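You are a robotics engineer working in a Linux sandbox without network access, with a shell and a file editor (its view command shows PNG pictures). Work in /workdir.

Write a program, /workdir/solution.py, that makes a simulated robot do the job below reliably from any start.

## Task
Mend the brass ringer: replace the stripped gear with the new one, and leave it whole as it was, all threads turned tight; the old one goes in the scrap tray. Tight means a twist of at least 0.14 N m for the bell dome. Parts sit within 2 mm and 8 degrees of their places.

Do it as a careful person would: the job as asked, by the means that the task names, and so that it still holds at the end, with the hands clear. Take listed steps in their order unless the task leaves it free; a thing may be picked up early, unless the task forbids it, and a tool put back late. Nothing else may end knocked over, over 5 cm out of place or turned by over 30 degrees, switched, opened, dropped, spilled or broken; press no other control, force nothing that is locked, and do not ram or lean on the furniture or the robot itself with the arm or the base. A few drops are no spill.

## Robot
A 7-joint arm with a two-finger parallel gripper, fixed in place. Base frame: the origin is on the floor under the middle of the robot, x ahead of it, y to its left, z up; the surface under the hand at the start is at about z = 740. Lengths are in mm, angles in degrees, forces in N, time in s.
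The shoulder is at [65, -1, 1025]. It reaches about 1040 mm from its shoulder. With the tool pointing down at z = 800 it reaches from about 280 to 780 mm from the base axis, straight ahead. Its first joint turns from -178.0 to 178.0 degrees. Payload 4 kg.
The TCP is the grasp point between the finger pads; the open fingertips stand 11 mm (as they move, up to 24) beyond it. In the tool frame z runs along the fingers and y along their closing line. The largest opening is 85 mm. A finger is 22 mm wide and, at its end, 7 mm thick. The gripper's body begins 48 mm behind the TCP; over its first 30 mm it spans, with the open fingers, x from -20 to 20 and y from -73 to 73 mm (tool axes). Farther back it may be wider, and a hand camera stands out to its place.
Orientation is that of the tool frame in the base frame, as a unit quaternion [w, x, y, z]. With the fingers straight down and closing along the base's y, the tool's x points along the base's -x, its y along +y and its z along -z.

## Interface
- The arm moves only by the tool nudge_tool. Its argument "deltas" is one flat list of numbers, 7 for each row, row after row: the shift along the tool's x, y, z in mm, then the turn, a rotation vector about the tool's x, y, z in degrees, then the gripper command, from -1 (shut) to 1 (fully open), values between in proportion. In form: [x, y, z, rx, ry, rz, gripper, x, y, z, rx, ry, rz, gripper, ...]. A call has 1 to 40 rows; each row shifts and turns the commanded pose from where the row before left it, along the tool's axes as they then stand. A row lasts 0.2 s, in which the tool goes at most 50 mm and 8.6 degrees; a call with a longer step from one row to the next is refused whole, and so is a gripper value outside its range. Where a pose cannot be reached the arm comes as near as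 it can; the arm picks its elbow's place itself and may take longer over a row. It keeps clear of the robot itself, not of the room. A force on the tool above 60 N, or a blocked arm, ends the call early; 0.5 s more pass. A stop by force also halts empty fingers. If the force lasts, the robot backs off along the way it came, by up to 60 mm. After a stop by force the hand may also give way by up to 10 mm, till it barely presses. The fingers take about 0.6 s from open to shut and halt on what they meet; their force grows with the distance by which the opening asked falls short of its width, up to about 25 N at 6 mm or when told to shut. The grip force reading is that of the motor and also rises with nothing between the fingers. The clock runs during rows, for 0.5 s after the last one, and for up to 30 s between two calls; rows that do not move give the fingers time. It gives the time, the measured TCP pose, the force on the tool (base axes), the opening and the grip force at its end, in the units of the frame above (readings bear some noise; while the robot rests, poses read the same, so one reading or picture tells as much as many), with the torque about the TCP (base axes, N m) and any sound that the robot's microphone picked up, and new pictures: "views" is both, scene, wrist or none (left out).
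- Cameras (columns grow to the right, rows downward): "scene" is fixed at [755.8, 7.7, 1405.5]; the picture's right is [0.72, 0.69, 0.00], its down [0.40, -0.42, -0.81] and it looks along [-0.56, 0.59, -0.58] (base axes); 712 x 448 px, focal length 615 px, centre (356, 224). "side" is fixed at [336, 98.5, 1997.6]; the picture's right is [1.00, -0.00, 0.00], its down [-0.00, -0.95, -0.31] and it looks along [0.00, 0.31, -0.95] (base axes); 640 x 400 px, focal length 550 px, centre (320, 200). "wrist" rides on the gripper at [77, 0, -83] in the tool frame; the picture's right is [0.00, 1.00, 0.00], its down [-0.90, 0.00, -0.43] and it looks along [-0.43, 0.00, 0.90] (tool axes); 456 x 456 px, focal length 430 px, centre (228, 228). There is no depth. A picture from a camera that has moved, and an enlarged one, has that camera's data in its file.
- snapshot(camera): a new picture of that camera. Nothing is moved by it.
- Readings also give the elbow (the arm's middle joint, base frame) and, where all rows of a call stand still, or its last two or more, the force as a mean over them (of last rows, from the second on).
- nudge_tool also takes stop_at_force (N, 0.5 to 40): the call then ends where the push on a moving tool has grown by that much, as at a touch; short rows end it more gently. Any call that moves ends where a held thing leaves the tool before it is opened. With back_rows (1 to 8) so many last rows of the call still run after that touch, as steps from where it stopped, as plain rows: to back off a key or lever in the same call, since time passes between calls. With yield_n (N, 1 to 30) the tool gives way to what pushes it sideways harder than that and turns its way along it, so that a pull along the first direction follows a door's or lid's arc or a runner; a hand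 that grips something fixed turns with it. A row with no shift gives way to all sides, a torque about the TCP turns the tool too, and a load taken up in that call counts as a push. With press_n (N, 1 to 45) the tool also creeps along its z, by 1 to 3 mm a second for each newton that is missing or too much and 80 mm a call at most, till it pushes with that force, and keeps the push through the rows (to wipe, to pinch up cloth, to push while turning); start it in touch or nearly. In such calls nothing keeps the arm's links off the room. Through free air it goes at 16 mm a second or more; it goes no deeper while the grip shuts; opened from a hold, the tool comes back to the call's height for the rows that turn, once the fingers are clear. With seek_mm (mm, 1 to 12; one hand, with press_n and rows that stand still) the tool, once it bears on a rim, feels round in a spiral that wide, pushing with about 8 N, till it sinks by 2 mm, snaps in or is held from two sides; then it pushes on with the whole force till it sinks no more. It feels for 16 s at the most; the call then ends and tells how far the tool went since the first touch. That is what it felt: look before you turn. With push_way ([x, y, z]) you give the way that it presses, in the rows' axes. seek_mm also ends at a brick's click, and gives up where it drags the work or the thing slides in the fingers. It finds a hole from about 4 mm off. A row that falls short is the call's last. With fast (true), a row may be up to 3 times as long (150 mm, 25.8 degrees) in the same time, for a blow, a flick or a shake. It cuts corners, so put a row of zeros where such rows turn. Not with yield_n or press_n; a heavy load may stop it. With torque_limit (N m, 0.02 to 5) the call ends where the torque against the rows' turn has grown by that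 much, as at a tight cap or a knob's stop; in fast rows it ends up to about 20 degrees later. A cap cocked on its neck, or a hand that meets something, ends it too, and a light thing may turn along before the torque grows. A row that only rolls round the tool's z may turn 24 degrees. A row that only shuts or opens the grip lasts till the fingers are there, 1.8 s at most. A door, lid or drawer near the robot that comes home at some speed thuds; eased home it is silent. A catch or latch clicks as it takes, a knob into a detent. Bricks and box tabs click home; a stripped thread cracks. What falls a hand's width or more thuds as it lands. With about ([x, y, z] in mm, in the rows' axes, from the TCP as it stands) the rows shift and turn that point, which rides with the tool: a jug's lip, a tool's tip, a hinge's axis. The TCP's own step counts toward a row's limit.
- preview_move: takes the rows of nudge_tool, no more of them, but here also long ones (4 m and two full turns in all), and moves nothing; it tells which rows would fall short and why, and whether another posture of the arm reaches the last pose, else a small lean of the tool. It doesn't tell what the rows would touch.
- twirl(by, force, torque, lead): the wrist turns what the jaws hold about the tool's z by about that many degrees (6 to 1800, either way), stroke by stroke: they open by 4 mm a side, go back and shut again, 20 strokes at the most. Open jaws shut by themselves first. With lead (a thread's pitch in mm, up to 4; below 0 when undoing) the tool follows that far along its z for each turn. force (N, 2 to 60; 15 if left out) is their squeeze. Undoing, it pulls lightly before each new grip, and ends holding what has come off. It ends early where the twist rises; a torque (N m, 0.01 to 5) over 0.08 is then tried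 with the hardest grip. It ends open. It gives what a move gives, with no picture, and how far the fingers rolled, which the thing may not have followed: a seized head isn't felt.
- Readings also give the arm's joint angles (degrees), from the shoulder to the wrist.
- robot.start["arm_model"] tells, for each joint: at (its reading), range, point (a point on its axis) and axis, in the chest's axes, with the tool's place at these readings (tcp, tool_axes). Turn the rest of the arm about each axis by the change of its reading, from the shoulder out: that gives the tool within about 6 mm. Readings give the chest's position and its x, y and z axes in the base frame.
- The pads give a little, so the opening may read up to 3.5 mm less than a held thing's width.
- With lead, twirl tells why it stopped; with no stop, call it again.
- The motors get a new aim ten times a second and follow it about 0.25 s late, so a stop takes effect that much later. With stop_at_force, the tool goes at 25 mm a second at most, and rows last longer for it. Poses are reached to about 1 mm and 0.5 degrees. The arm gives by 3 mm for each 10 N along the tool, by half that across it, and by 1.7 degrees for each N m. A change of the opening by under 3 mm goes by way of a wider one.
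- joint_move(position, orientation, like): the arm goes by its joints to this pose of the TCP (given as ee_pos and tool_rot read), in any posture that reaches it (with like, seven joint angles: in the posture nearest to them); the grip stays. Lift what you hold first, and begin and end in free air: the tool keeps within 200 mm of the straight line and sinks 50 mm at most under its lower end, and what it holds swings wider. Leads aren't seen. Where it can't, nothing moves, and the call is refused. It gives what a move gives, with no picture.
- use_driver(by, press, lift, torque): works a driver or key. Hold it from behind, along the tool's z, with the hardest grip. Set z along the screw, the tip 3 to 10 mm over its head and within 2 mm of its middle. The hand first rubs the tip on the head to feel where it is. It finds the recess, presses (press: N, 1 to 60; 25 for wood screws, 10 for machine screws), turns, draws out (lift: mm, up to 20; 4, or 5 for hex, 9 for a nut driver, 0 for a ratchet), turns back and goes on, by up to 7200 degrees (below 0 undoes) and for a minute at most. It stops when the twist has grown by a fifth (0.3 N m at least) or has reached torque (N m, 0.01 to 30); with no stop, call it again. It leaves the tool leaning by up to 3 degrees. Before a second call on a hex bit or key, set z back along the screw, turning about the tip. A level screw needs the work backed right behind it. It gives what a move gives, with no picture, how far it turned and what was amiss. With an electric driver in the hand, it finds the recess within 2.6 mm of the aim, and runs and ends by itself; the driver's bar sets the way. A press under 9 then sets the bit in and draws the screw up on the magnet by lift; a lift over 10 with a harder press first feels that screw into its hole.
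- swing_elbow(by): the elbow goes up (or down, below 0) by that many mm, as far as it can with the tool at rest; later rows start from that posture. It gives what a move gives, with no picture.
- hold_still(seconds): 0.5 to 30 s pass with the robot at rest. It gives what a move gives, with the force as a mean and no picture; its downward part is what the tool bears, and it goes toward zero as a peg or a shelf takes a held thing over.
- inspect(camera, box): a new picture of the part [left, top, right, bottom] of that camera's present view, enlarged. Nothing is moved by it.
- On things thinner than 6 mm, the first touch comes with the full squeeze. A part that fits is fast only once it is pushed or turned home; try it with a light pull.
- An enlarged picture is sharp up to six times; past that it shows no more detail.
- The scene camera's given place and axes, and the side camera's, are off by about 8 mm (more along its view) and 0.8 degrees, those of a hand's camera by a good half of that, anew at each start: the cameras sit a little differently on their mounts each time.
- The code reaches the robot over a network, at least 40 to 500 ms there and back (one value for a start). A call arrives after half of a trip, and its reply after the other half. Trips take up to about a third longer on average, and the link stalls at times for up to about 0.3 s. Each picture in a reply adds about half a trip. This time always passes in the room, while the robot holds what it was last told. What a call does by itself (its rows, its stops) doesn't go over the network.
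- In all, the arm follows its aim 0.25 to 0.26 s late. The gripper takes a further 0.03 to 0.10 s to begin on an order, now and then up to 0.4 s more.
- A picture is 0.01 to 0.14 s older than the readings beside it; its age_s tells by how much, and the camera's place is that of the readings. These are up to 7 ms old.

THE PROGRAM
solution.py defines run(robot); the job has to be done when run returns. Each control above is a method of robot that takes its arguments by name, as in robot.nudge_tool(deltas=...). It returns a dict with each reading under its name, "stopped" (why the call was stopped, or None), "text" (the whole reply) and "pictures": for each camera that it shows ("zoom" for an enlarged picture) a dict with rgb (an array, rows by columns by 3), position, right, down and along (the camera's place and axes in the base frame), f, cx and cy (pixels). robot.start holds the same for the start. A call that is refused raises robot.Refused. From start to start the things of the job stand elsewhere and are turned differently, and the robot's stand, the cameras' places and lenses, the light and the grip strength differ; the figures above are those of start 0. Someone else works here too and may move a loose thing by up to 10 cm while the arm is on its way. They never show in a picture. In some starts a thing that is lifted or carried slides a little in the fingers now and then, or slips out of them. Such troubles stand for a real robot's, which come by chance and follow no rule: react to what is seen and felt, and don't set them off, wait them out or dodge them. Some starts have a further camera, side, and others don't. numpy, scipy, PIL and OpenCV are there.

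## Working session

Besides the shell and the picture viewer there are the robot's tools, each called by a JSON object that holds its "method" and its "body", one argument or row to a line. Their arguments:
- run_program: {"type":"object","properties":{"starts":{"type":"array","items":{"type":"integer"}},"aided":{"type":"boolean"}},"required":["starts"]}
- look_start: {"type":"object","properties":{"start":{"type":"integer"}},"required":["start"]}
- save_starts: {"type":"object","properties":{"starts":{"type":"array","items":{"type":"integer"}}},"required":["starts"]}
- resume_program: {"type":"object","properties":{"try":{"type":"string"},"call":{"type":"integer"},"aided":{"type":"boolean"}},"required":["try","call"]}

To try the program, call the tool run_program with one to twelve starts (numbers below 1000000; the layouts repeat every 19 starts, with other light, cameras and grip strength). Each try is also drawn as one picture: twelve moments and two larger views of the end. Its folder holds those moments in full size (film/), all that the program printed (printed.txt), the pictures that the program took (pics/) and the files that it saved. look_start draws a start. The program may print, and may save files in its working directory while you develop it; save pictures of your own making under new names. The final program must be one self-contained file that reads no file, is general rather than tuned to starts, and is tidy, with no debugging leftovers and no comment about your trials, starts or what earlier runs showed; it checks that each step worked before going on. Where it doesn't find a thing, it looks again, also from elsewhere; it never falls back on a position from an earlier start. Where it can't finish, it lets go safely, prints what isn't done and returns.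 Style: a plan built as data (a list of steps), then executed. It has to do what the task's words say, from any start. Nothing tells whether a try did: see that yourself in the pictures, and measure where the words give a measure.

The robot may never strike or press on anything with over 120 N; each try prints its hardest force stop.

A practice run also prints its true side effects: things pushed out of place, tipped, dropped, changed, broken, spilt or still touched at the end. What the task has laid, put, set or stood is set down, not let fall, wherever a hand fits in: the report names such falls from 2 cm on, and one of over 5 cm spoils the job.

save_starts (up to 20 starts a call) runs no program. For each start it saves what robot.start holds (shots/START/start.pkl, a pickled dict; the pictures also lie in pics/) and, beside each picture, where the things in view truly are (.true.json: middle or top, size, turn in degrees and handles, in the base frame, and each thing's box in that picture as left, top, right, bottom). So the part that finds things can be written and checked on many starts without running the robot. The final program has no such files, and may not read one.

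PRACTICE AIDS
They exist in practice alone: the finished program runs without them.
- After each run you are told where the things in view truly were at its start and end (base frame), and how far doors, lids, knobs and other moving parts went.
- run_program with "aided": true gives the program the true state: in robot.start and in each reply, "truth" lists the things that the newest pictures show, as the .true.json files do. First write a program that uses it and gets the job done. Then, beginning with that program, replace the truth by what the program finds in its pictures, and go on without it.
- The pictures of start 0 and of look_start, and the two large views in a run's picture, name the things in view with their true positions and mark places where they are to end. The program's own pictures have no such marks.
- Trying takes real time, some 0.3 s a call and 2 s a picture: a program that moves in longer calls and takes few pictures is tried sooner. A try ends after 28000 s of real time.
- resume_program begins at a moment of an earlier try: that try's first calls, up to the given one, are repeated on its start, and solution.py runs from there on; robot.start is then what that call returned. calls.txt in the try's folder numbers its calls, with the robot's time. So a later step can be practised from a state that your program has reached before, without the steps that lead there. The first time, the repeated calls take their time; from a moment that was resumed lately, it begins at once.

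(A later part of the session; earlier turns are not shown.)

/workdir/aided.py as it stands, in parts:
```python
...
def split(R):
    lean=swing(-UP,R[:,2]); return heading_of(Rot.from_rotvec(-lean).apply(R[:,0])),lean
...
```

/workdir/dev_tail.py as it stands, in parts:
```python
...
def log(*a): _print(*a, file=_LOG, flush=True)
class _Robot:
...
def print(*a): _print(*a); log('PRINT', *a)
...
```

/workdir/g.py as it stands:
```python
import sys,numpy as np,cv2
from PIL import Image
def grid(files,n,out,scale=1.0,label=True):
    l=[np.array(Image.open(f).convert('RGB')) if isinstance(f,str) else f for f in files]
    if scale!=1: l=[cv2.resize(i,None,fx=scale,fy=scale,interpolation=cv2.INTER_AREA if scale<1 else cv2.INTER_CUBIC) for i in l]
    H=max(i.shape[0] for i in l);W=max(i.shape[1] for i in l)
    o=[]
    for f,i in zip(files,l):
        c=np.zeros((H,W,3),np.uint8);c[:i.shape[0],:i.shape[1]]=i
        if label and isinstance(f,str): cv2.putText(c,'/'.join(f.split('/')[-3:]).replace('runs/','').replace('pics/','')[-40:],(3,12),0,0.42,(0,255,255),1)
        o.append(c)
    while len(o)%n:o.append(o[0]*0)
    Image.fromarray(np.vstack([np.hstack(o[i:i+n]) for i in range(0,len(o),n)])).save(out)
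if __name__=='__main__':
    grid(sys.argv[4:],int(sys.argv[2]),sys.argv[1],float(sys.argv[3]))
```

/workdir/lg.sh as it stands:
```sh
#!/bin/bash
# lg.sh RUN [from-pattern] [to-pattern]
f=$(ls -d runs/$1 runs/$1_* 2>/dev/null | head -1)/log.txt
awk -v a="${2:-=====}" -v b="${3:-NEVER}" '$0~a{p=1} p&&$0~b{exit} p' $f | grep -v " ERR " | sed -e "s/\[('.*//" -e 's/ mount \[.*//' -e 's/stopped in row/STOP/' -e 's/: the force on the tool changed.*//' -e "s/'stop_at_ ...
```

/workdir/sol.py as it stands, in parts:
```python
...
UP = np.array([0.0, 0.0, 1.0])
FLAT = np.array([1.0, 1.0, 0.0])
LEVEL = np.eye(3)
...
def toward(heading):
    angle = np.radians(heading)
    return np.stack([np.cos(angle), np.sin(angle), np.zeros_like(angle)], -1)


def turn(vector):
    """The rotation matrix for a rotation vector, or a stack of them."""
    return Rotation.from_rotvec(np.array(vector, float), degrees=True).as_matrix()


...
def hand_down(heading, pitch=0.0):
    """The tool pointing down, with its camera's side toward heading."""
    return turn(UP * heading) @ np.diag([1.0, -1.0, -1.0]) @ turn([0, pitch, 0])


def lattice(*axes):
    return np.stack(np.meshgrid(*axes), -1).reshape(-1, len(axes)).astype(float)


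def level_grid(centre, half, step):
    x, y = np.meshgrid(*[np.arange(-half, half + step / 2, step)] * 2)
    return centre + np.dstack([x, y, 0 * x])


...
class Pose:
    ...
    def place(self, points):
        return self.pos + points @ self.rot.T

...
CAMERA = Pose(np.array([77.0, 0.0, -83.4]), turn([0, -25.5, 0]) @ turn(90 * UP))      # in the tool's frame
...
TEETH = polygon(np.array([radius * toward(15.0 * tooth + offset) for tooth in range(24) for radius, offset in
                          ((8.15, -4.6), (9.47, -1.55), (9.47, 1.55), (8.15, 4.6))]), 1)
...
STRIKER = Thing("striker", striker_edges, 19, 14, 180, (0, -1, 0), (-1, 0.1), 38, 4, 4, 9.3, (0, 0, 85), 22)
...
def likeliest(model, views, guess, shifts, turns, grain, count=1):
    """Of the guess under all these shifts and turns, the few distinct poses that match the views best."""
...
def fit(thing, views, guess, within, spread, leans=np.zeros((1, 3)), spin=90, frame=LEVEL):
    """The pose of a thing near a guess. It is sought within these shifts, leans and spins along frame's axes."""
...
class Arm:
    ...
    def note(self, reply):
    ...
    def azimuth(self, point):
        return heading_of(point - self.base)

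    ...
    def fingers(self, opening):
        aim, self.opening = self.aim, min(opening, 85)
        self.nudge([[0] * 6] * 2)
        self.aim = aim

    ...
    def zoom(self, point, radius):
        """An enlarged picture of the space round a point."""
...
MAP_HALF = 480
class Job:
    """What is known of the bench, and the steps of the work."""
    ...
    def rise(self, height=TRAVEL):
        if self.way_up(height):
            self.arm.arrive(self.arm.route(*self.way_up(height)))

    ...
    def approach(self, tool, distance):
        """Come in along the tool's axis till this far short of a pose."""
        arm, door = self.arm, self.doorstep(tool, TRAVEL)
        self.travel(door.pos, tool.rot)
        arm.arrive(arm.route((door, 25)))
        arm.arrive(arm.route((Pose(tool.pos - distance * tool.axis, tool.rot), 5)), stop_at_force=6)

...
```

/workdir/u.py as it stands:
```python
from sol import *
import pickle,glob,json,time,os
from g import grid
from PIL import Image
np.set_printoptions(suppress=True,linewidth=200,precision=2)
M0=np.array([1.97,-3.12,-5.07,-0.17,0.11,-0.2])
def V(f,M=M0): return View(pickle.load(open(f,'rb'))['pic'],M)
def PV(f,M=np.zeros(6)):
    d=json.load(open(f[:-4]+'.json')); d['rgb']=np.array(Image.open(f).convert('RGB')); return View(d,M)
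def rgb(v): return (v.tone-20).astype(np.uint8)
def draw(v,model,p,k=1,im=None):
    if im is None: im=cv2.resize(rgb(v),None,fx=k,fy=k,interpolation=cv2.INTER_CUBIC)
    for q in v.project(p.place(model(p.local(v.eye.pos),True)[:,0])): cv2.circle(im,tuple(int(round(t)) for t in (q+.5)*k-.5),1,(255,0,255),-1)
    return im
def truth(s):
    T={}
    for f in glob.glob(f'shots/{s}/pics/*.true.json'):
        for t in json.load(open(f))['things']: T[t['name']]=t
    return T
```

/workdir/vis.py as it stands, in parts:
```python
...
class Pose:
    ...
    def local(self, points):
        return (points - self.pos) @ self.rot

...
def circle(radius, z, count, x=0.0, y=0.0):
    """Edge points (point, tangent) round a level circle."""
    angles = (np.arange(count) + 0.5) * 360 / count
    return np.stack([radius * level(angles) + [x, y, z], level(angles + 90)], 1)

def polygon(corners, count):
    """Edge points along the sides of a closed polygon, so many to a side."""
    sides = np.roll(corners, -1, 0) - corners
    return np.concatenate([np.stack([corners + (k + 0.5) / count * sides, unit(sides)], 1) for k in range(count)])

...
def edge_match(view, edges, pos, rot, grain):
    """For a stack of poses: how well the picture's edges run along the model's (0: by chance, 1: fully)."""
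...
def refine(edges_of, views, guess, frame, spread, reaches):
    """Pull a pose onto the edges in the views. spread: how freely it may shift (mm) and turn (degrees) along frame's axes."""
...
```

```bash
cd /workdir && cat > dev_resume.py <<'E'


# ---- development: pick up an earlier try
def restore(robot, run_dir, layout, places=()):
    start = _pickle.load(open(f'/workdir/shots/{layout}/start.pkl', 'rb'))
    saved = _pickle.load(open(f'/workdir/runs/{run_dir}/state.pkl', 'rb'))
    now = robot.hold_still(seconds=0.5)
    robot.start = {**start, **{k: v for k, v in now.items() if k != 'pictures'}}
    job = Job(robot)
    vars(job).update(saved['state'])
    job.ringer = Pose(*saved['ringer'])
    job.map = level_grid(job.ringer.pos, MAP_HALF, 1.0)
    job.arm.mount, job.arm.offset = saved['mount'], saved['offset']
    job.arm.note(now); job.arm.opening = min(job.arm.gap, 85)
    for thing, (x, y, z, yaw) in dict(places).items():
        job.places[thing] = Pose(np.array([x, y, z], float), turn(UP * yaw))
    return job
E
cat > x1.py <<'E'
def run(robot):
    robot = _Robot(robot)
    job = restore(robot, '032_start1', 1)
    arm = job.arm
    arm.fingers(85)
    for target, rad in ((np.array([267., 327, 746]), 16), (np.array([213., 466, 747]), 28)):
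        az = arm.azimuth(target)
        for heading, pitch, d in ((az, 0, 60), (az, 25, 60), (az - 90, 25, 50), (az-90, 55, 60), (az, -12, 60)):
            rot = hand_down(heading, pitch)
            log('rot', rot[:, 2], rot[:, 0])
            tool = Pose(target - d * rot[:, 2], rot)
            if tool.place(CAMERA.pos)[2] < 800: continue
            try:
                job.approach(tool, 0)
            except Setback as e: print(e)
            arm.zoom(target, rad)
    job.rise()
E
cat sol.py dev_tail.py dev_resume.py x1.py > solution.py; python -c "
from sol import *
print(hand_down(0,30).round(2))"; sed -n 110,118p runs/032_start1/calls.txt
```

```text
[[ 0.87  0.    0.5 ]
 [ 0.   -1.    0.  ]
 [ 0.5   0.   -0.87]]
110 259.4 s nudge_tool
111 259.4 s inspect
112 262.0 s nudge_tool
113 263.2 s nudge_tool
114 265.7 s nudge_tool
115 268.1 s nudge_tool
116 268.1 s inspect
117 270.9 s nudge_tool
118 271.0 s snapshot
```

{"method": "resume_program", "body": {
  "try": "032_start1",
  "call": 115,
  "aided": true
}}

```text
start 1: the program ran to its end; ended at 366 s after 43 calls; force stops 0; side effects: none; picture: runs/033_start1/film.png
truly, at the start (base frame, mm): new gear middle [297.0, 423.0, 747.0], turned 2.0 degrees; bell dome middle [330.0, 468.0, 826.0], turned 0.0 degrees; scrap tray top [475.0, 483.0, 744.0], turned -6.0 degrees
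truly, at the end (base frame, mm): new gear middle [267.0, 327.0, 746.0], turned -15.0 degrees; bell striker middle [213.0, 466.0, 747.0], turned 16.0 degrees; bell dome middle [406.0, 366.0, 752.0], turned 18.0 degrees; stripped gear middle [473.0, 484.0, 750.0], turned -60.0 degrees; scrap tray top [475.0, 483.0, 744.0], turned -6.0 degrees; leaflet middle [330.0, 644.0, 873.0], turned 0.0 degrees; scrap tray middle [475.0, 483.0, 754.0], turned -6.0 degrees
```

```bash
cd /workdir && ls runs/033_start1/pics | head -30; ./lg.sh 033_start1 "#1 " | cut -c1-150 | head -60; cat > sh2.py <<'E'
"""sh2.py RUN out.png [size] [indices]: contact sheet of the zoom pictures"""
import sys,glob,cv2,numpy as np
fs=sorted(glob.glob(f'runs/{sys.argv[1]}/pics/*zoom.png'),key=lambda f:int(f.split('/')[-1].split('_')[0]))
size=int(sys.argv[3]) if len(sys.argv)>3 else 400
idx=[int(a) for a in sys.argv[4:]] or range(len(fs))
ims=[]
for i in idx:
    im=cv2.resize(cv2.imread(fs[i]),(size,size),interpolation=cv2.INTER_AREA); cv2.putText(im,str(i),(5,20),0,0.7,(0,0,255),2); ims.append(im)
k=min(1600//size,len(ims))
while len(ims)%k: ims.append(ims[0]*0)
cv2.imwrite(sys.argv[2],np.vstack([np.hstack(ims[i:i+k]) for i in range(0,len(ims),k)]))
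E
python sh2.py 033_start1 v/a.png 320
```

```text
149_zoom.json
149_zoom.png
154_zoom.json
154_zoom.png
158_zoom.json
158_zoom.png
163_zoom.json
163_zoom.png
167_zoom.json
167_zoom.png
172_zoom.json
172_zoom.png
176_zoom.json
176_zoom.png
181_zoom.json
181_zoom.png
185_zoom.json
185_zoom.png
190_zoom.json
190_zoom.png
  #1 269.1 hold_ 0 {'seconds': 0.5} [303.5, 363.8, 883.4] F [-0.3, -0.4, -0.8] Tz -0.02 gap 13.4 j7 -47.5  
  #2 270.8 nudge 2  [303.5, 363.8, 883.4] F [-0.5, 0.5, -0.1] Tz 0.02 gap 85.3 j7 -47.5  
rot [ 0.  0. -1.] [0.53 0.84 0.  ]
  #3 273.0 nudge 8  [267.2, 327.4, 885.5] F [-0.6, 0.7, -0.6] Tz -0.02 gap 85.3 j7 -0.4  
  #4 273.8 nudge 1  [268.1, 326.9, 875.4] F [-0.4, -0.3, 0.1] Tz -0.04 gap 85.3 j7 -0.4  
  #5 277.1 nudge 14 {sf: 6} [266.9, 326.6, 806.5] F [0.6, -0.6, 1.2] Tz -0.03 gap 85.3 j7 -0.9  
  #6 inspect 
rot [ 0.23  0.36 -0.91] [0.48 0.77 0.42]
  #7 280.5 nudge 13  [237.5, 280.0, 885.6] F [-1.5, 0.5, -0.2] Tz -0.03 gap 85.3 j7 0.9  
  #8 285.4 nudge 1  [236.7, 280.7, 864.1] F [-0.3, -0.4, 0.2] Tz 0.01 gap 85.3 j7 -97.5  
  #9 289.1 nudge 15 {sf: 6} [253.0, 306.1, 800.3] F [-0.1, 0.3, -0.3] Tz -0.01 gap 85.3 j7 -104.8  
  #10 inspect 
rot [ 0.36 -0.23 -0.91] [ 0.77 -0.48  0.42]
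  #11 294.8 nudge 25  [224.3, 353.7, 884.0] F [-0.1, -0.1, 0.3] Tz -0.01 gap 85.3 j7 -158.4  
  #12 295.8 nudge 2  [225.2, 353.9, 853.8] F [1.3, 0.0, 0.1] Tz -0.01 gap 85.3 j7 -161.7  
  #13 299.1 nudge 14 {sf: 6} [249.2, 338.0, 791.5] F [-0.5, 0.4, 0.7] Tz 0.0 gap 85.3 j7 -166.5  
  #14 inspect 
rot [ 0.69 -0.44 -0.57] [ 0.48 -0.31  0.82]
  #15 302.6 nudge 14  [176.7, 384.9, 885.6] F [-0.6, 0.0, -0.1] Tz 0.04 gap 85.3 j7 -165.9  
  #16 303.9 nudge 3  [177.4, 383.4, 820.5] F [0.1, 0.1, -0.4] Tz -0.03 gap 85.3 j7 -165.2  
  #17 307.5 nudge 15 {sf: 6} [226.3, 352.3, 780.5] F [-0.1, 0.3, -0.3] Tz 0.01 gap 85.3 j7 -168.6  
  #18 inspect 
rot [-0.11 -0.18 -0.98] [ 0.52  0.83 -0.21]
  #19 314.4 nudge 31  [281.9, 349.0, 885.0] F [0.1, -0.3, 0.2] Tz -0.01 gap 85.3 j7 -36.0  
  #20 315.2 nudge 1  [282.4, 349.5, 872.3] F [0.3, 0.5, -0.1] Tz 0.01 gap 85.3 j7 -36.6  
  #21 318.6 nudge 14 {sf: 6} [273.8, 336.9, 803.4] F [0.2, -0.5, 0.0] Tz 0.01 gap 85.3 j7 -41.6  
  #22 inspect 
rot [ 0.  0. -1.] [0.31 0.95 0.  ]
  #23 321.9 nudge 13  [214.0, 465.7, 884.8] F [0.0, 0.1, -0.7] Tz 0.0 gap 85.3 j7 -38.4  
  #24 322.6 nudge 1  [213.7, 464.2, 877.1] F [0.1, -0.3, 0.2] Tz 0.02 gap 85.3 j7 -38.8  
  #25 326.2 nudge 15 {sf: 6} [213.4, 465.7, 805.7] F [-0.6, 0.7, 0.8] Tz -0.03 gap 85.3 j7 -43.2  
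  #26 inspect 
rot [ 0.13  0.4  -0.91] [0.28 0.86 0.42]
  #27 329.6 nudge 13  [195.6, 413.6, 884.3] F [0.6, 0.2, 0.3] Tz 0.0 gap 85.3 j7 -70.8  
  #28 330.4 nudge 1  [195.5, 413.1, 863.6] F [-0.1, -0.5, -0.9] Tz -0.01 gap 85.3 j7 -78.9  
  #29 333.7 nudge 14 {sf: 6} [205.8, 441.0, 800.5] F [-0.7, 0.0, 0.1] Tz -0.01 gap 85.3 j7 -97.0  
  #30 inspect 
rot [ 0.4  -0.13 -0.91] [ 0.86 -0.28  0.42]
  #31 339.4 nudge 25  [165.4, 481.3, 884.9] F [-0.2, 0.5, -0.7] Tz 0.01 gap 85.3 j7 -137.5  
  #32 340.4 nudge 2  [165.2, 481.4, 853.9] F [0.5, 0.0, 0.4] Tz 0.01 gap 85.3 j7 -140.2  
  #33 343.8 nudge 14 {sf: 6} [194.0, 472.3, 790.3] F [0.4, -0.2, 0.5] Tz 0.0 gap 85.3 j7 -143.1  
  #34 inspect 
rot [ 0.78 -0.26 -0.57] [ 0.54 -0.18  0.82]
  #35 347.1 nudge 13  [112.8, 499.3, 886.4] F [0.0, -0.4, -0.8] Tz -0.01 gap 85.3 j7 -146.8  
  #36 348.3 nudge 3  [113.9, 498.1, 821.7] F [-0.4, 0.1, -0.2] Tz 0.0 gap 85.3 j7 -151.3  
  #37 351.9 nudge 15 {sf: 6} [168.2, 481.5, 780.8] F [-0.2, -0.5, -0.3] Tz -0.02 gap 85.3 j7 -154.4  
  #38 inspect 
rot [-0.06 -0.2  -0.98] [ 0.31  0.93 -0.21]
  #39 358.9 nudge 31  [221.9, 491.6, 885.5] F [0.5, 0.6, 0.2] Tz 0.04 gap 85.3 j7 -28.8  
  #40 359.7 nudge 1  [222.9, 490.6, 874.3] F [0.3, 0.0, 0.4] Tz 0.02 gap 85.3 j7 -29.0  
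  #41 363.3 nudge 15 {sf: 6} [217.0, 476.3, 805.7] F [0.4, -0.2, 1.0] Tz 0.0 gap 85.3 j7 -32.8  
  #42 inspect 
  #43 365.8 nudge 9  [221.2, 490.4, 885.8] F [0.0, 0.5, -0.8] Tz 0.02 gap 85.3 j7 -29.1  
```

View /workdir/v/a.png

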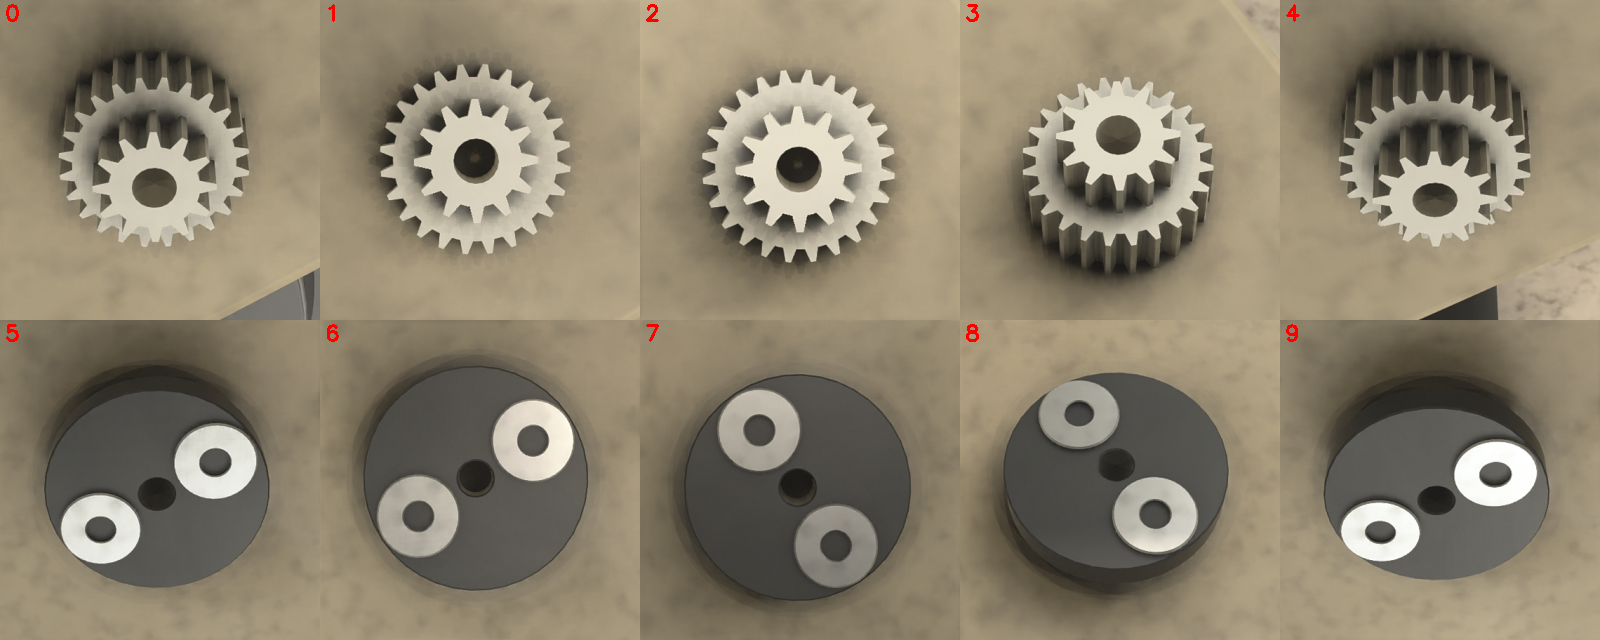

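```bash
cd /workdir && mkdir -p keep && cp -r runs/033_start1/pics keep/033 && cat > t40.py <<'E'
from u import *
M=pickle.load(open('runs/032_start1/state.pkl','rb'))['mount']
fs=sorted(glob.glob('keep/033/*zoom.png'))
vs=[PV(f,M) for f in fs]
g=vs[:5]
def cog(n,root,tip,wr,wt,z=0):
    return polygon(np.array([r*toward(360/n*t+o)+UP*z for t in range(n) for r,o in ((root,-wr),(tip,-wt),(tip,wt),(root,wr))]),1)
def spin(model,p,per):
    p,=likeliest(model,g,p,lattice(*[np.arange(-1,1.1,.25)]*2,np.arange(-1.5,1.6,.5)),turn(np.arange(0,per,1.5)[:,None]*UP),0.2)
    return refine(model,g,p,(2,2,2,.1,.1,5),(.5,.4,.3,.25))
w=spin(lambda e,f:TEETH,Pose(np.array([267,327.5,747.8]),LEVEL),15); print('wheel',w.pos,w.yaw,w.match)
h=spin(lambda e,f:circle(2.15,0,24),Pose(np.array([267,327.5,752.3]),LEVEL),1); print('hole',h.pos,h.match)
best=[]
for root in (4.0,4.2,4.4):
  for tip in (5.6,5.8,6.0):
    for wr,wt in ((9,2),(8,2),(10,3)):
        m=lambda e,f:cog(12,root,tip,wr,wt)
        p,=likeliest(m,g,h,np.zeros((1,3)),turn(np.arange(0,30,1.)[:,None]*UP),0.2); p=refine(m,g,p,(2,2,2,.1,.1,5),(.4,.3,.25)); best.append((round(float(p.match),3),root,tip,wr,wt,p.pos,p.yaw))
for b in sorted(best,key=lambda b:-b[0])[:4]: print(b)
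s=fit(STRIKER,vs[5:],Pose(np.array([213,466,754.5]),turn(16*UP)),(3,3,2),(3,3,3,5,5,5)); print(s.pos,s.match)
for z in np.arange(-5,-11,-.5):
    print(z,[round(float(edge_match(v,(lambda c:c[((s.local(v.eye.pos)-c[:,0])*c[:,0]*FLAT).sum(-1)>0])(circle(18.8,z,48)),s.pos[None],s.rot[None],.2)[0]),2) for v in (vs[5],vs[8],vs[9])])
E
python t40.py; python - <<'E'
import json
for t in json.load(open('/workdir/shots/1/pics/000_wrist.true.json'))['things']: print(t)
E
```

```text
wheel [266.45 327.77 747.35] 6.827531072355152 -0.049834753276739585
hole [266.42 327.78 752.33] 0.1605172451569273
(0.073, 4.0, 6.0, 8, 2, array([266.42, 327.77, 752.31]), 30.73375454023281)
(0.059, 4.0, 6.0, 10, 3, array([266.41, 327.79, 752.34]), 29.056229749826997)
(0.053, 4.0, 6.0, 9, 2, array([266.4 , 327.78, 752.34]), 29.105495859302245)
(0.048, 4.0, 5.8, 9, 2, array([266.43, 327.73, 752.1 ]), 29.06883864623058)
[212.14 467.29 754.84] 0.5166992101626805
-5.0 [0.28, 0.81, 0.27]
-5.5 [0.28, 0.65, 0.34]
-6.0 [0.28, 0.52, 0.44]
-6.5 [0.41, 0.52, 0.6]
-7.0 [0.63, 0.48, 0.56]
-7.5 [0.7, 0.48, 0.46]
-8.0 [0.65, 0.48, 0.39]
-8.5 [0.49, 0.55, 0.37]
-9.0 [0.39, 0.61, 0.43]
-9.5 [0.4, 0.63, 0.43]
-10.0 [0.43, 0.63, 0.4]
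-10.5 [0.49, 0.63, 0.47]
{'name': 'new gear', 'centre': [297.0, 423.0, 747.0], 'size': [17.0, 16.0, 12.0], 'yaw': 2.0, 'tilt': 11, 'foot_top_z': [739.0, 754.0]}
{'name': 'bell dome', 'centre': [330.0, 468.0, 826.0], 'size': [56.0, 56.0, 23.0], 'yaw': 0.0, 'tilt': 0, 'foot_top_z': [814.0, 837.0]}
{'name': 'scrap tray', 'top': [475.0, 483.0, 744.0], 'size': [90.0, 70.0], 'yaw': -6.0}
```

View /workdir/runs/033_start1/film.png

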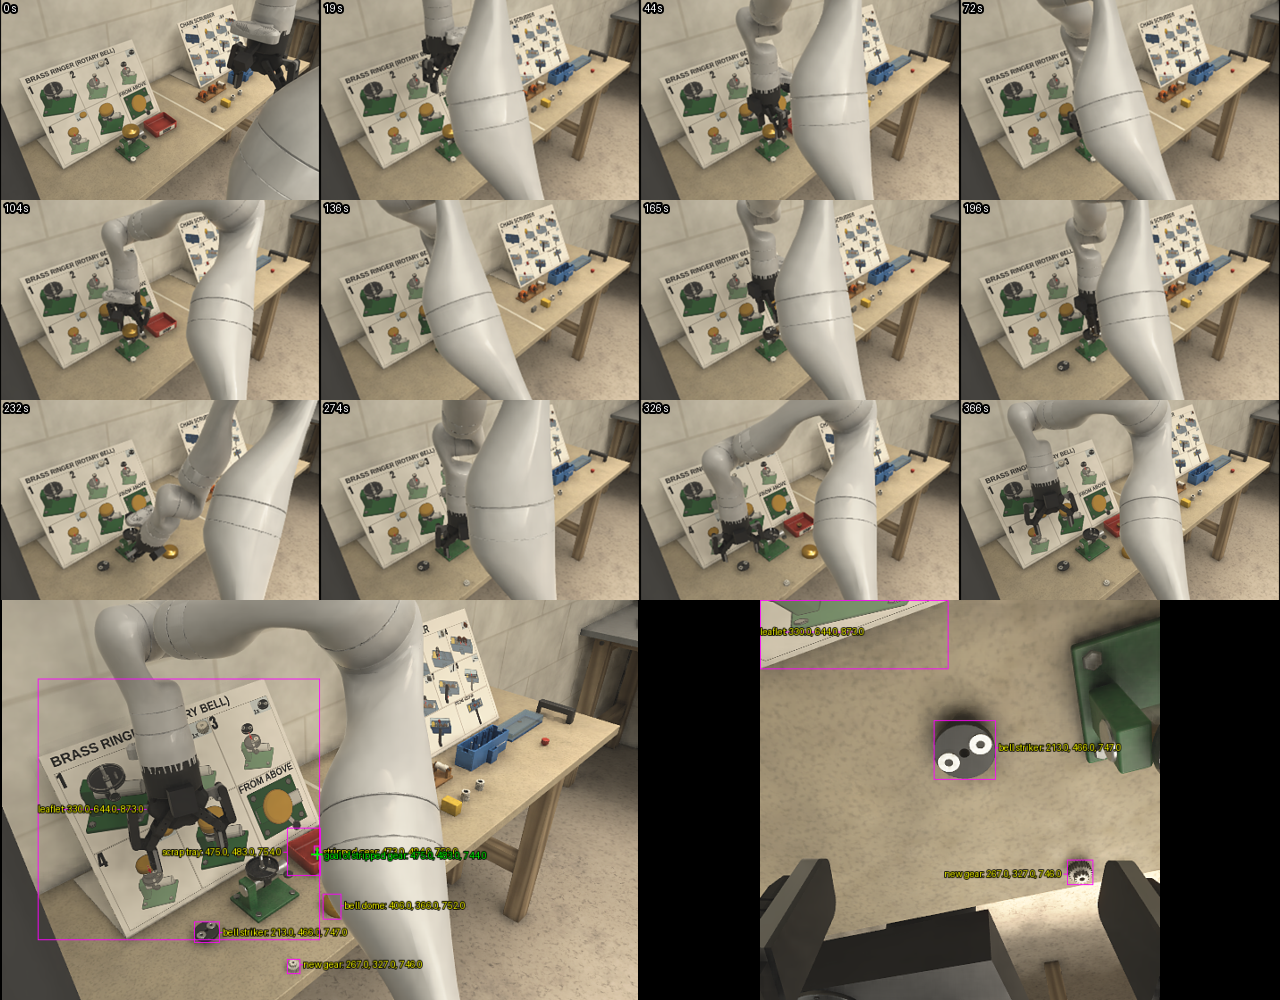

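```bash
cd /workdir && cat > t41.py <<'E'
from u import *
M=pickle.load(open('runs/032_start1/state.pkl','rb'))['mount']
fs=sorted(glob.glob('keep/033/*zoom.png'))
vs=[PV(f,M) for f in fs]
def cog(n,root,tip,wr,wt,z=0):
    return polygon(np.array([r*toward(360/n*t+o)+UP*z for t in range(n) for r,o in ((root,-wr),(tip,-wt),(tip,wt),(root,wr))]),1)
ims=[]
for v in vs[:5]:
    def spin(model,p,per,sp=(2,2,.3,.1,.1,5)):
        p,=likeliest(model,[v],p,lattice(*[np.arange(-2,2.1,.25)]*2,[0]),turn(np.arange(0,per,1.5)[:,None]*UP),0.2)
        return refine(model,[v],p,sp,(.5,.4,.3,.25))
    w=spin(lambda e,f:TEETH,Pose(np.array([266.5,327.7,747.35]),LEVEL),15); print('wheel',w.pos,round(w.yaw,1),w.match)
    best=[]
    for root in (3.8,4.0,4.2,4.4):
      for tip in (5.5,5.7,5.9):
        for wr,wt in ((9,2),(8,2),(10,3),(7,2)):
            m=lambda e,f:cog(12,root,tip,wr,wt)
            p,=likeliest(m,[v],Pose(w.pos+5*UP,w.rot),lattice(*[np.arange(-.6,.7,.2)]*2,[0]),turn(np.arange(0,30,1.5)[:,None]*UP),0.2); p=refine(m,[v],p,(1,1,.1,.1,.1,5),(.3,.25)); best.append((round(float(p.match),3),root,tip,wr,wt,p.pos-w.pos,round(p.yaw-w.yaw,1)))
    for b in sorted(best,key=lambda b:-b[0])[:2]: print('   ',b)
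for v in vs[5:]:
    s=fit(STRIKER,[v],Pose(np.array([213,466,754.5]),turn(16*UP)),(3,3,0),(3,3,3,2,2,5)); print(s.pos,s.match)
    print([(z,round(float(edge_match(v,(lambda c:c[((s.local(v.eye.pos)-c[:,0])*c[:,0]*FLAT).sum(-1)>0])(circle(18.8,z,48)),s.pos[None],s.rot[None],.15)[0]),2)) for z in np.arange(-5,-10,-.5).tolist()])
E
python t41.py
```

```text
wheel [266.29 327.71 747.35] 6.8 0.9661051827681515
    (0.886, 4.4, 5.9, 10, 3, array([-0.  ,  0.02,  5.  ]), 22.2)
    (0.872, 4.2, 5.9, 10, 3, array([-0.01,  0.02,  5.  ]), 22.2)
wheel [266.5  327.76 747.33] 6.8 0.9887100591908274
    (0.958, 4.4, 5.9, 10, 3, array([-0.01,  0.01,  5.  ]), 22.2)
    (0.936, 4.4, 5.9, 9, 2, array([-0.01,  0.  ,  5.  ]), 23.1)
wheel [266.88 327.27 747.36] 6.8 0.9854483573475257
    (0.959, 4.4, 5.9, 10, 3, array([0.  , 0.01, 5.  ]), 22.2)
    (0.932, 4.4, 5.9, 9, 2, array([-0.01, -0.  ,  5.  ]), 23.0)
wheel [267.19 327.19 747.39] 6.7 0.9608826427622027
    (0.9, 4.4, 5.9, 10, 3, array([-0.  ,  0.02,  5.  ]), 22.2)
    (0.884, 4.2, 5.9, 10, 3, array([-0.01,  0.02,  5.  ]), 22.2)
wheel [266.41 327.78 747.32] 6.8 0.8165014888775589
    (0.903, 4.2, 5.9, 10, 3, array([0.01, 0.03, 5.  ]), 22.2)
    (0.888, 4.4, 5.9, 10, 3, array([0.  , 0.03, 5.  ]), 22.2)
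[212.14 467.   753.74] 0.9048258365107064
[(-5.0, 0.25), (-5.5, 0.27), (-6.0, 0.3), (-6.5, 0.48), (-7.0, 0.62), (-7.5, 0.6), (-8.0, 0.51), (-8.5, 0.39), (-9.0, 0.34), (-9.5, 0.35)]
[212.12 467.38 754.08] 0.9054675337988619Traceback (most recent call last):
  File "/workdir/t41.py", line 22, in <module>
    print([(z,round(float(edge_match(v,(lambda c:c[((s.local(v.eye.pos)-c[:,0])*c[:,0]*FLAT).sum(-1)>0])(circle(18.8,z,48)),s.pos[None],s.rot[None],.15)[0]),2)) for z in np.arange(-5,-10,-.5).tolist()])
                          ~~~~~~~~~~^^^^^^^^^^^^^^^^^^^^^^^^^^^^^^^^^^^^^^^^^^^^^^^^^^^^^^^^^^^^^^^^^^^^^^^^^^^^^^^^^^^^^^^^^^^^^^^^^^^^^^^^^^^^^^^^^^^^
  File "/workdir/sol.py", line 344, in edge_match
    seen, nx, ny = read_pixels(ways, pixels), normals[..., 0], normals[..., 1]
                   ~~~~~~~~~~~^^^^^^^^^^^^^^
  File "/workdir/sol.py", line 287, in read_pixels
    return cv2.remap(image, pixels.astype(np.float32), None, cv2.INTER_LINEAR, borderMode=cv2.BORDER_REPLICATE)
           ~~~~~~~~~^^^^^^^^^^^^^^^^^^^^^^^^^^^^^^^^^^^^^^^^^^^^^^^^^^^^^^^^^^^^^^^^^^^^^^^^^^^^^^^^^^^^^^^^^^^
cv2.error: OpenCV(4.12.0) /io/opencv/modules/imgproc/src/imgwarp.cpp:1703: error: (-215:Assertion failed) !_map1.empty() in function 'remap'
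```

```bash
cd /workdir && grep -h "measure  scrap tray" runs/03[12]_*/log.txt | cut -c1-100; python - <<'E'
import pickle,numpy as np
s=pickle.load(open('/workdir/shots/1/start.pkl','rb'))
m=s['arm_model']
for k,v in m.items(): print(k,v)
print(s.keys())
E
./lg.sh 032_start4 "===== fit the striker" "===== put the dome" | grep -v "nudge [12] " | cut -c1-150 | sed -n 22,70p
```

```text
measure  scrap tray -> <[483.17 532.76 761.62] tilt 0.9 yaw 0.4 m 0.98> 
measure  scrap tray -> <[482.96 532.97 761.68] tilt 0.8 yaw 0.4 m 0.98> 
measure  scrap tray -> <[427.97 354.74 766.6 ] tilt 5.6 yaw -33.8 m 0.94> 
measure  scrap tray -> <[427.74 354.46 765.2 ] tilt 4.6 yaw -33.8 m 0.94> 
measure  scrap tray -> <[471.98 483.62 761.49] tilt 0.7 yaw -6.0 m 0.98> 
measure  scrap tray -> <[471.72 483.75 761.1 ] tilt 0.7 yaw -6.0 m 0.98> 
measure  scrap tray -> <[563.06 559.74 765.17] tilt 0.2 yaw -56.9 m 0.68> 
measure  scrap tray -> <[536.91 568.4  767.44] tilt 0.6 yaw 9.0 m 0.71> 
measure  scrap tray -> <[ 380.99 -450.18  766.83] tilt 5.4 yaw -79.5 m 0.96> 
measure  scrap tray -> <[ 383.51 -449.6   764.38] tilt 2.8 yaw -79.1 m 0.97> 
measure  scrap tray -> <[427.74 498.45 766.33] tilt 0.5 yaw 83.4 m 0.97> 
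measure  scrap tray -> <[427.35 500.83 764.17] tilt 1.2 yaw 83.3 m 0.97> 
measure  scrap tray -> <[ 349.83 -472.95  764.27] tilt 2.2 yaw -40.3 m 0.97> 
measure  scrap tray -> <[ 350.18 -472.76  762.41] tilt 1.4 yaw -40.3 m 0.98> 
measure  scrap tray -> <[460.71 335.52 765.52] tilt 4.2 yaw -41.8 m 0.96> 
measure  scrap tray -> <[459.39 334.2  761.33] tilt 0.3 yaw -42.0 m 0.97> 
measure  scrap tray -> <[617.23 -24.99 766.38] tilt 0.5 yaw 10.8 m 0.97> 
measure  scrap tray -> <[616.83 -22.84 765.9 ] tilt 3.0 yaw 10.7 m 0.97> 
measure  scrap tray -> <[333.32 519.99 763.54] tilt 3.5 yaw -60.1 m 0.95> 
measure  scrap tray -> <[332.15 519.2  761.12] tilt 0.2 yaw -60.9 m 0.98> 
at [-22.91, 23.66, -63.52, 86.1, 21.21, 83.33, 138.85]
range [[-175.0, 175.0], [-126.0, 126.0], [-175.0, 175.0], [2.0, 145.0], [-175.0, 175.0], [-117.0, 117.0], [-175.0, 175.0]]
point [[60.0, 0.0, -128.4], [57.9, -5.0, 0.0], [133.2, -43.7, 192.7], [207.3, -71.9, 387.7], [359.5, 68.9, 365.7], [438.6, 138.3, 353.4], [438.5, 138.4, 186.0]]
axis [[0.0, 0.0, 1.0], [0.3893, 0.9211, 0.0], [-0.3697, 0.1563, -0.9159], [-0.5816, 0.7298, 0.3593], [-0.7481, -0.6534, 0.1162], [-0.6578, 0.7532, 0.0], [0.0001, 0.0, 1.0]]
slides [False, False, False, False, False, False, False]
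tcp [438.5, 138.4, 43.9]
tool_axes [[-1.0, 0.0003, 0.0001], [0.0003, 1.0, 0.0], [-0.0001, 0.0, -1.0]]
dict_keys(['stopped', 'text', 'time', 'ee_pos', 'tool_rot', 'contact_force', 'ft_torque', 'finger_gap', 'grip_force', 'joint angles', 'elbow', 'chest position', 'chest axes', 'pictures', 'arm_model'])
  #126 312.4 nudge 5  [408.0, -117.0, 884.3] F [0.1, 0.2, -0.8] Tz -0.02 gap 50.3 j7 -64.1  
  #127 inspect 
fit striker  <[ 408.05 -118.69  753.8 ] tilt 0.0 yaw 0.0> -> <[ 406.68 -118.26  753.71] tilt 1.7 yaw -67.0 m 0.91> 0.4s
measure  striker -> <[ 406.68 -118.26  753.71] tilt 1.7 yaw -67.0 m 0.91> 
choose_grasp  striker -> <[ 406.61 -118.17  767.22] tilt 0.0 yaw -67.0> 
  #129 316.6 nudge 3  [407.2, -118.8, 884.9] F [-0.5, -0.9, -1.3] Tz 0.01 gap 50.3 j7 -44.2  
  #131 320.7 nudge 9 {sf: 6} [406.6, -116.0, 796.6] F [-1.0, 0.5, -0.7] Tz -0.05 gap 50.3 j7 -41.8  
  #132 inspect 
fit striker  <[ 406.68 -118.26  753.71] tilt 1.7 yaw -67.0 m 0.91> -> <[ 407.04 -118.41  753.4 ] tilt 1.7 yaw -67.3 m 0.86> 0.2s
  #133 324.2 nudge 9 {sf: 4} [405.9, -118.8, 767.0] F [1.1, 0.4, 0.9] Tz 0.0 gap 50.3 j7 -40.7  
held_squarely  striker -> True 
  #136 332.0 nudge 20  [367.4, -332.1, 869.2] F [0.9, 0.1, -0.8] Tz -0.03 gap 38.0 j7 -34.2  
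  #137 inspect 
fit striker  <[ 366.69 -331.61  856.2 ] tilt 1.7 yaw -90.3> -> <[ 366.68 -331.26  856.18] tilt 0.1 yaw -90.4 m 0.86> 0.2s
see_held  -> <[ 366.68 -331.26  856.18] tilt 0.1 yaw -90.4> 
held_squarely  striker -> True 
  #139 inspect 
fit striker  <[ 366.71 -331.12  851.58] tilt 0.4 yaw -89.9> -> <[ 366.88 -330.9   851.56] tilt 0.7 yaw -89.8 m 0.88> 0.2s
see_held  -> <[ 366.88 -330.9   851.56] tilt 0.7 yaw -89.8> 
held_squarely  striker -> True 
  #141 inspect 
fit striker  <[ 366.98 -330.9   851.66] tilt 0.7 yaw -89.8> -> <[ 366.9  -330.9   851.62] tilt 0.7 yaw -89.8 m 0.88> 0.2s
see_held  -> <[ 366.9  -330.9   851.62] tilt 0.7 yaw -89.8> 
held_squarely  striker -> True 
  #143 346.7 nudge 40 {sf: 7, 'yield_n': 1.5} [368.2, -331.6, 837.3] F [0.0, -0.1, 0.1] Tz -0.01 gap 38.0 j7 -33.2  
  #144 348.2 nudge 3 {sf: 7, 'yield_n': 1.5} [368.2, -331.7, 837.2] F [-1.2, 0.6, 4.1] Tz 0.02 gap 38.0 j7 -33.2  
  #146 352.7 nudge 8  [367.2, -330.7, 883.3] F [1.1, -0.4, 0.1] Tz -0.02 gap 49.9 j7 -34.1  
  #147 354.2 nudge 3  [366.6, -330.5, 892.6] F [0.3, -0.3, 0.0] Tz -0.01 gap 49.9 j7 -34.8  
  #148 inspect 
fit striker  <[ 367.5  -330.6   824.12] tilt 0.0 yaw -89.8> -> <[ 367.54 -329.49  822.27] tilt 2.5 yaw -89.6 m 0.90> 0.4s
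measure  striker -> <[ 367.54 -329.49  822.27] tilt 2.5 yaw -89.6 m 0.90> 
PRINT fit the striker: the striker does not sit in its place
  #150 inspect 
fit striker  <[ 367.54 -329.49  822.27] tilt 0.0 yaw -89.6> -> <[ 367.48 -329.87  822.68] tilt 2.3 yaw -89.6 m 0.91> 0.4s
measure  striker -> <[ 367.48 -329.87  822.68] tilt 2.3 yaw -89.6 m 0.91> 
choose_grasp  striker -> <[ 367.56 -329.73  836.19] tilt 0.0 yaw -89.6> 
  #154 363.1 nudge 5 {sf: 6} [367.7, -331.0, 862.9] F [0.0, 0.0, -0.1] Tz 0.02 gap 49.9 j7 -33.9  
  #155 inspect 
fit striker  <[ 367.48 -329.87  822.68] tilt 2.3 yaw -89.6 m 0.91> -> <[ 367.58 -329.84  822.72] tilt 2.3 yaw -89.6 m 0.87> 0.2s
  #156 366.6 nudge 9 {sf: 4} [369.1, -329.2, 835.1] F [-0.5, 0.3, -0.7] Tz 0.0 gap 49.9 j7 -33.4  
held_squarely  striker -> True 
  #160 373.4 nudge 9  [368.3, -330.0, 867.3] F [0.3, -0.2, 0.2] Tz 0.03 gap 38.1 j7 -34.4  
  #161 inspect 
fit striker  <[ 367.48 -329.75  853.42] tilt 2.2 yaw -89.6> -> <[ 367.41 -328.87  853.69] tilt 1.4 yaw -88.3 m 0.88> 0.2s
see_held  -> <[ 367.41 -328.87  853.69] tilt 1.4 yaw -88.3> 
held_squarely  striker -> True 
  #163 inspect 
fit striker  <[ 367.53 -330.56  849.09] tilt 1.4 yaw -90.0> -> <[ 367.38 -330.47  849.29] tilt 1.4 yaw -89.9 m 0.87> 0.2s
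see_held  -> <[ 367.38 -330.47  849.29] tilt 1.4 yaw -89.9> 
```

```bash
cd /workdir && for r in 031_start0 031_start3 032_start2 032_start4 032_start5 032_start7 032_start9 032_start17; do echo $r; grep -hE "^measure  (striker|new gear|dome|stripped)|^ringer" runs/$r/log.txt | grep -E " 8[0-9][0-9]\.[0-9 ]*\]|ringer" | sed -e 's/ mount.*//' -e 's/offset.*//' | awk '!s[$0]++' | cut -c1-100; done; ./lg.sh 032_start4 "#163 " "===== put the dome" | cut -c1-130
```

```text
031_start0
ringer <[281.25 567.38 740.19] tilt 0.0 yaw 0.2 m 0.46> table 740.1855976031146 
measure  striker -> <[281.57 567.72 825.91] tilt 0.5 yaw 0.2 m 0.88> 
measure  stripped gear -> <[297.09 567.64 818.71] tilt 0.1 yaw -7.0 m 0.82> 
ringer <[281.26 567.74 740.2 ] tilt 0.0 yaw 0.2 m 0.00> table 740.2024943559793 
measure  new gear -> <[297.22 567.59 818.69] tilt 0.1 yaw 79.1 m 0.96> 
measure  striker -> <[281.49 567.38 826.18] tilt 0.5 yaw -0.1 m 0.87> 
measure  dome -> <[281.37 567.   838.65] tilt 3.4 yaw -53.5 m 0.93> 
measure  dome -> <[280.82 567.92 836.85] tilt 0.1 yaw 0.2 m 0.91> 
031_start3
ringer <[330.51 418.56 740.54] tilt 0.0 yaw -0.1 m 0.36> table 740.5363358065997 
measure  striker -> <[330.78 417.86 826.25] tilt 0.6 yaw -0.3 m 0.89> 
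measure  stripped gear -> <[346.36 417.81 818.68] tilt 0.4 yaw -7.6 m 0.83> 
ringer <[330.61 418.05 740.05] tilt 0.0 yaw -0.1 m 0.00> table 740.0463301111521 
measure  new gear -> <[346.51 417.87 818.53] tilt 0.4 yaw -15.8 m 0.94> 
measure  striker -> <[330.55 418.37 825.97] tilt 0.5 yaw -0.0 m 0.90> 
measure  dome -> <[330.04 418.03 840.27] tilt 0.6 yaw -55.8 m 0.91> 
measure  dome -> <[330.13 417.95 836.77] tilt 0.5 yaw -1.1 m 0.91> 
032_start2
ringer <[280.74 568.16 739.84] tilt 0.0 yaw -0.1 m 0.44> table 739.8441310213127 
measure  striker -> <[280.09 568.02 824.08] tilt 1.7 yaw -0.4 m 0.88> 
measure  stripped gear -> <[296.86 567.9  818.55] tilt 0.2 yaw -7.6 m 0.80> 
ringer <[281.46 567.96 740.54] tilt 0.0 yaw -0.2 m 0.00> table 740.5370267722403 
measure  new gear -> <[296.55 567.71 818.41] tilt 0.1 yaw 65.7 m 0.97> 
measure  striker -> <[280.58 567.43 824.31] tilt 1.5 yaw -0.3 m 0.87> 
measure  dome -> <[281.22 567.92 839.61] tilt 2.1 yaw -40.5 m 0.91> 
measure  dome -> <[281.43 567.75 836.88] tilt 1.1 yaw -1.4 m 0.91> 
032_start4
ringer <[ 367.49 -329.46  738.79] tilt 0.0 yaw -89.8 m 0.36> table 738.7876457997328 
measure  striker -> <[ 367.55 -329.3   822.44] tilt 2.0 yaw -89.9 m 0.91> 
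measure  stripped gear -> <[ 367.43 -346.01  818.09] tilt 0.2 yaw -97.3 m 0.84> 
ringer <[ 367.43 -330.32  739.8 ] tilt 0.0 yaw -89.9 m 0.00> table 739.7952824905598 
measure  new gear -> <[ 367.25 -345.75  818.25] tilt 0.1 yaw -7.0 m 0.96> 
measure  striker -> <[ 367.54 -329.49  822.27] tilt 2.5 yaw -89.6 m 0.90> 
measure  striker -> <[ 367.48 -329.87  822.68] tilt 2.3 yaw -89.6 m 0.91> 
measure  striker -> <[ 367.28 -329.59  822.42] tilt 2.3 yaw -89.7 m 0.91> 
measure  dome -> <[ 366.88 -330.74  838.31] tilt 4.2 yaw -58.6 m 0.92> 
measure  dome -> <[ 366.84 -330.71  834.77] tilt 3.6 yaw -0.0 m 0.92> 
032_start5
ringer <[329.23 418.33 739.96] tilt 0.0 yaw 0.1 m 0.42> table 739.9611069358112 
measure  striker -> <[329.74 417.82 826.07] tilt 0.6 yaw -0.0 m 0.86> 
measure  stripped gear -> <[345.09 417.83 818.44] tilt 0.4 yaw -7.3 m 0.80> 
ringer <[329.38 417.92 740.18] tilt 0.0 yaw -0.0 m 0.00> table 740.1794146038873 
measure  new gear -> <[345.47 417.89 818.68] tilt 0.2 yaw 54.5 m 0.95> 
measure  striker -> <[329.98 418.02 826.13] tilt 0.4 yaw 0.3 m 0.88> 
measure  dome -> <[329.17 417.86 840.15] tilt 0.3 yaw -54.8 m 0.91> 
measure  dome -> <[329.   417.69 836.84] tilt 0.3 yaw 1.1 m 0.91> 
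032_start7
ringer <[528.15 134.02 738.93] tilt 0.0 yaw -44.8 m 0.33> table 738.9293330322305 
measure  striker -> <[528.83 132.98 825.75] tilt 0.0 yaw -44.7 m 0.87> 
measure  stripped gear -> <[539.71 122.21 818.49] tilt 0.2 yaw -52.1 m 0.80> 
ringer <[528.61 133.   740.11] tilt 0.0 yaw -44.8 m 0.00> table 740.1126227772488 
measure  new gear -> <[539.89 122.1  818.81] tilt 0.2 yaw 40.8 m 0.96> 
measure  striker -> <[528.92 132.54 825.65] tilt 0.1 yaw -44.9 m 0.87> 
measure  dome -> <[528.74 132.57 838.95] tilt 3.3 yaw -62.2 m 0.93> 
measure  dome -> <[528.37 133.09 835.88] tilt 2.5 yaw 1.5 m 0.93> 
032_start9
ringer <[229.12 518.04 739.9 ] tilt 0.0 yaw -0.0 m 0.43> table 739.8985426207854 
measure  striker -> <[229.66 517.58 825.46] tilt 0.5 yaw -0.0 m 0.87> 
measure  stripped gear -> <[245.15 517.98 818.73] tilt 0.4 yaw -7.5 m 0.79> 
ringer <[229.82 517.79 740.27] tilt 0.0 yaw -0.1 m 0.00> table 740.2724517510071 
measure  new gear -> <[245.44 518.12 818.89] tilt 0.1 yaw 2.9 m 0.97> 
measure  striker -> <[229.91 518.11 825.67] tilt 0.3 yaw 0.1 m 0.85> 
measure  dome -> <[229.86 517.24 838.87] tilt 3.8 yaw -57.8 m 0.91> 
measure  dome -> <[229.9  517.35 835.42] tilt 3.5 yaw 0.8 m 0.90> 
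032_start17
ringer <[ 522.45 -422.16  739.96] tilt 0.0 yaw -134.8 m 0.31> table 739.9548780542524 
measure  striker -> <[ 522.51 -421.94  824.09] tilt 1.2 yaw -135.0 m 0.89> 
measure  stripped gear -> <[ 511.13 -433.37  818.44] tilt 0.2 yaw -142.2 m 0.84> 
ringer <[ 522.01 -422.67  739.99] tilt 0.0 yaw -134.9 m 0.00> table 739.9919235841901 
measure  new gear -> <[ 511.02 -433.51  818.64] tilt 0.1 yaw 3.4 m 0.96> 
measure  striker -> <[ 522.27 -422.7   825.38] tilt 0.3 yaw -134.8 m 0.85> 
measure  dome -> <[ 521.5  -422.43  838.97] tilt 2.5 yaw -61.1 m 0.94> 
measure  dome -> <[ 521.75 -422.4   835.43] tilt 3.0 yaw 0.2 m 0.93> 
  #163 inspect 
fit striker  <[ 367.53 -330.56  849.09] tilt 1.4 yaw -90.0> -> <[ 367.38 -330.47  849.29] tilt 1.4 yaw -89.9 m 0.87> 0.2s
see_held  -> <[ 367.38 -330.47  849.29] tilt 1.4 yaw -89.9> 
held_squarely  striker -> True 
  #164 385.0 nudge 40 {sf: 7, 'yield_n': 1.5} [368.2, -331.0, 836.9] F [0.0, 0.8, 1.4] Tz 0.0 gap 38.1 j7 -34.6  
  #165 386.6 nudge 3 {sf: 7, 'yield_n': 1.5} [368.2, -331.0, 836.8] F [-1.1, 1.0, 7.0] Tz 0.02 gap 38.1 j7 -34.6  
  #166 388.5 nudge 2  [368.1, -331.0, 836.8] F [0.5, 0.7, -0.7] Tz 0.01 gap 49.8 j7 -34.6  
  #167 391.0 nudge 8  [368.7, -332.7, 883.1] F [-0.3, -0.1, -0.7] Tz 0.04 gap 49.8 j7 -35.7  
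  #168 392.6 nudge 3  [367.5, -330.3, 891.8] F [0.4, 0.1, -0.9] Tz 0.01 gap 49.8 j7 -34.6  
  #169 inspect 
fit striker  <[ 367.18 -329.77  823.39] tilt 0.0 yaw -89.9> -> <[ 367.28 -329.59  822.42] tilt 2.3 yaw -89.7 m 0.91> 0.4s
measure  striker -> <[ 367.28 -329.59  822.42] tilt 2.3 yaw -89.7 m 0.91> 
ringer <[ 367.43 -330.32  739.8 ] tilt 0.0 yaw -89.9> table 739.7952824905598 offset [-0.74  0.26 -0.19]
```

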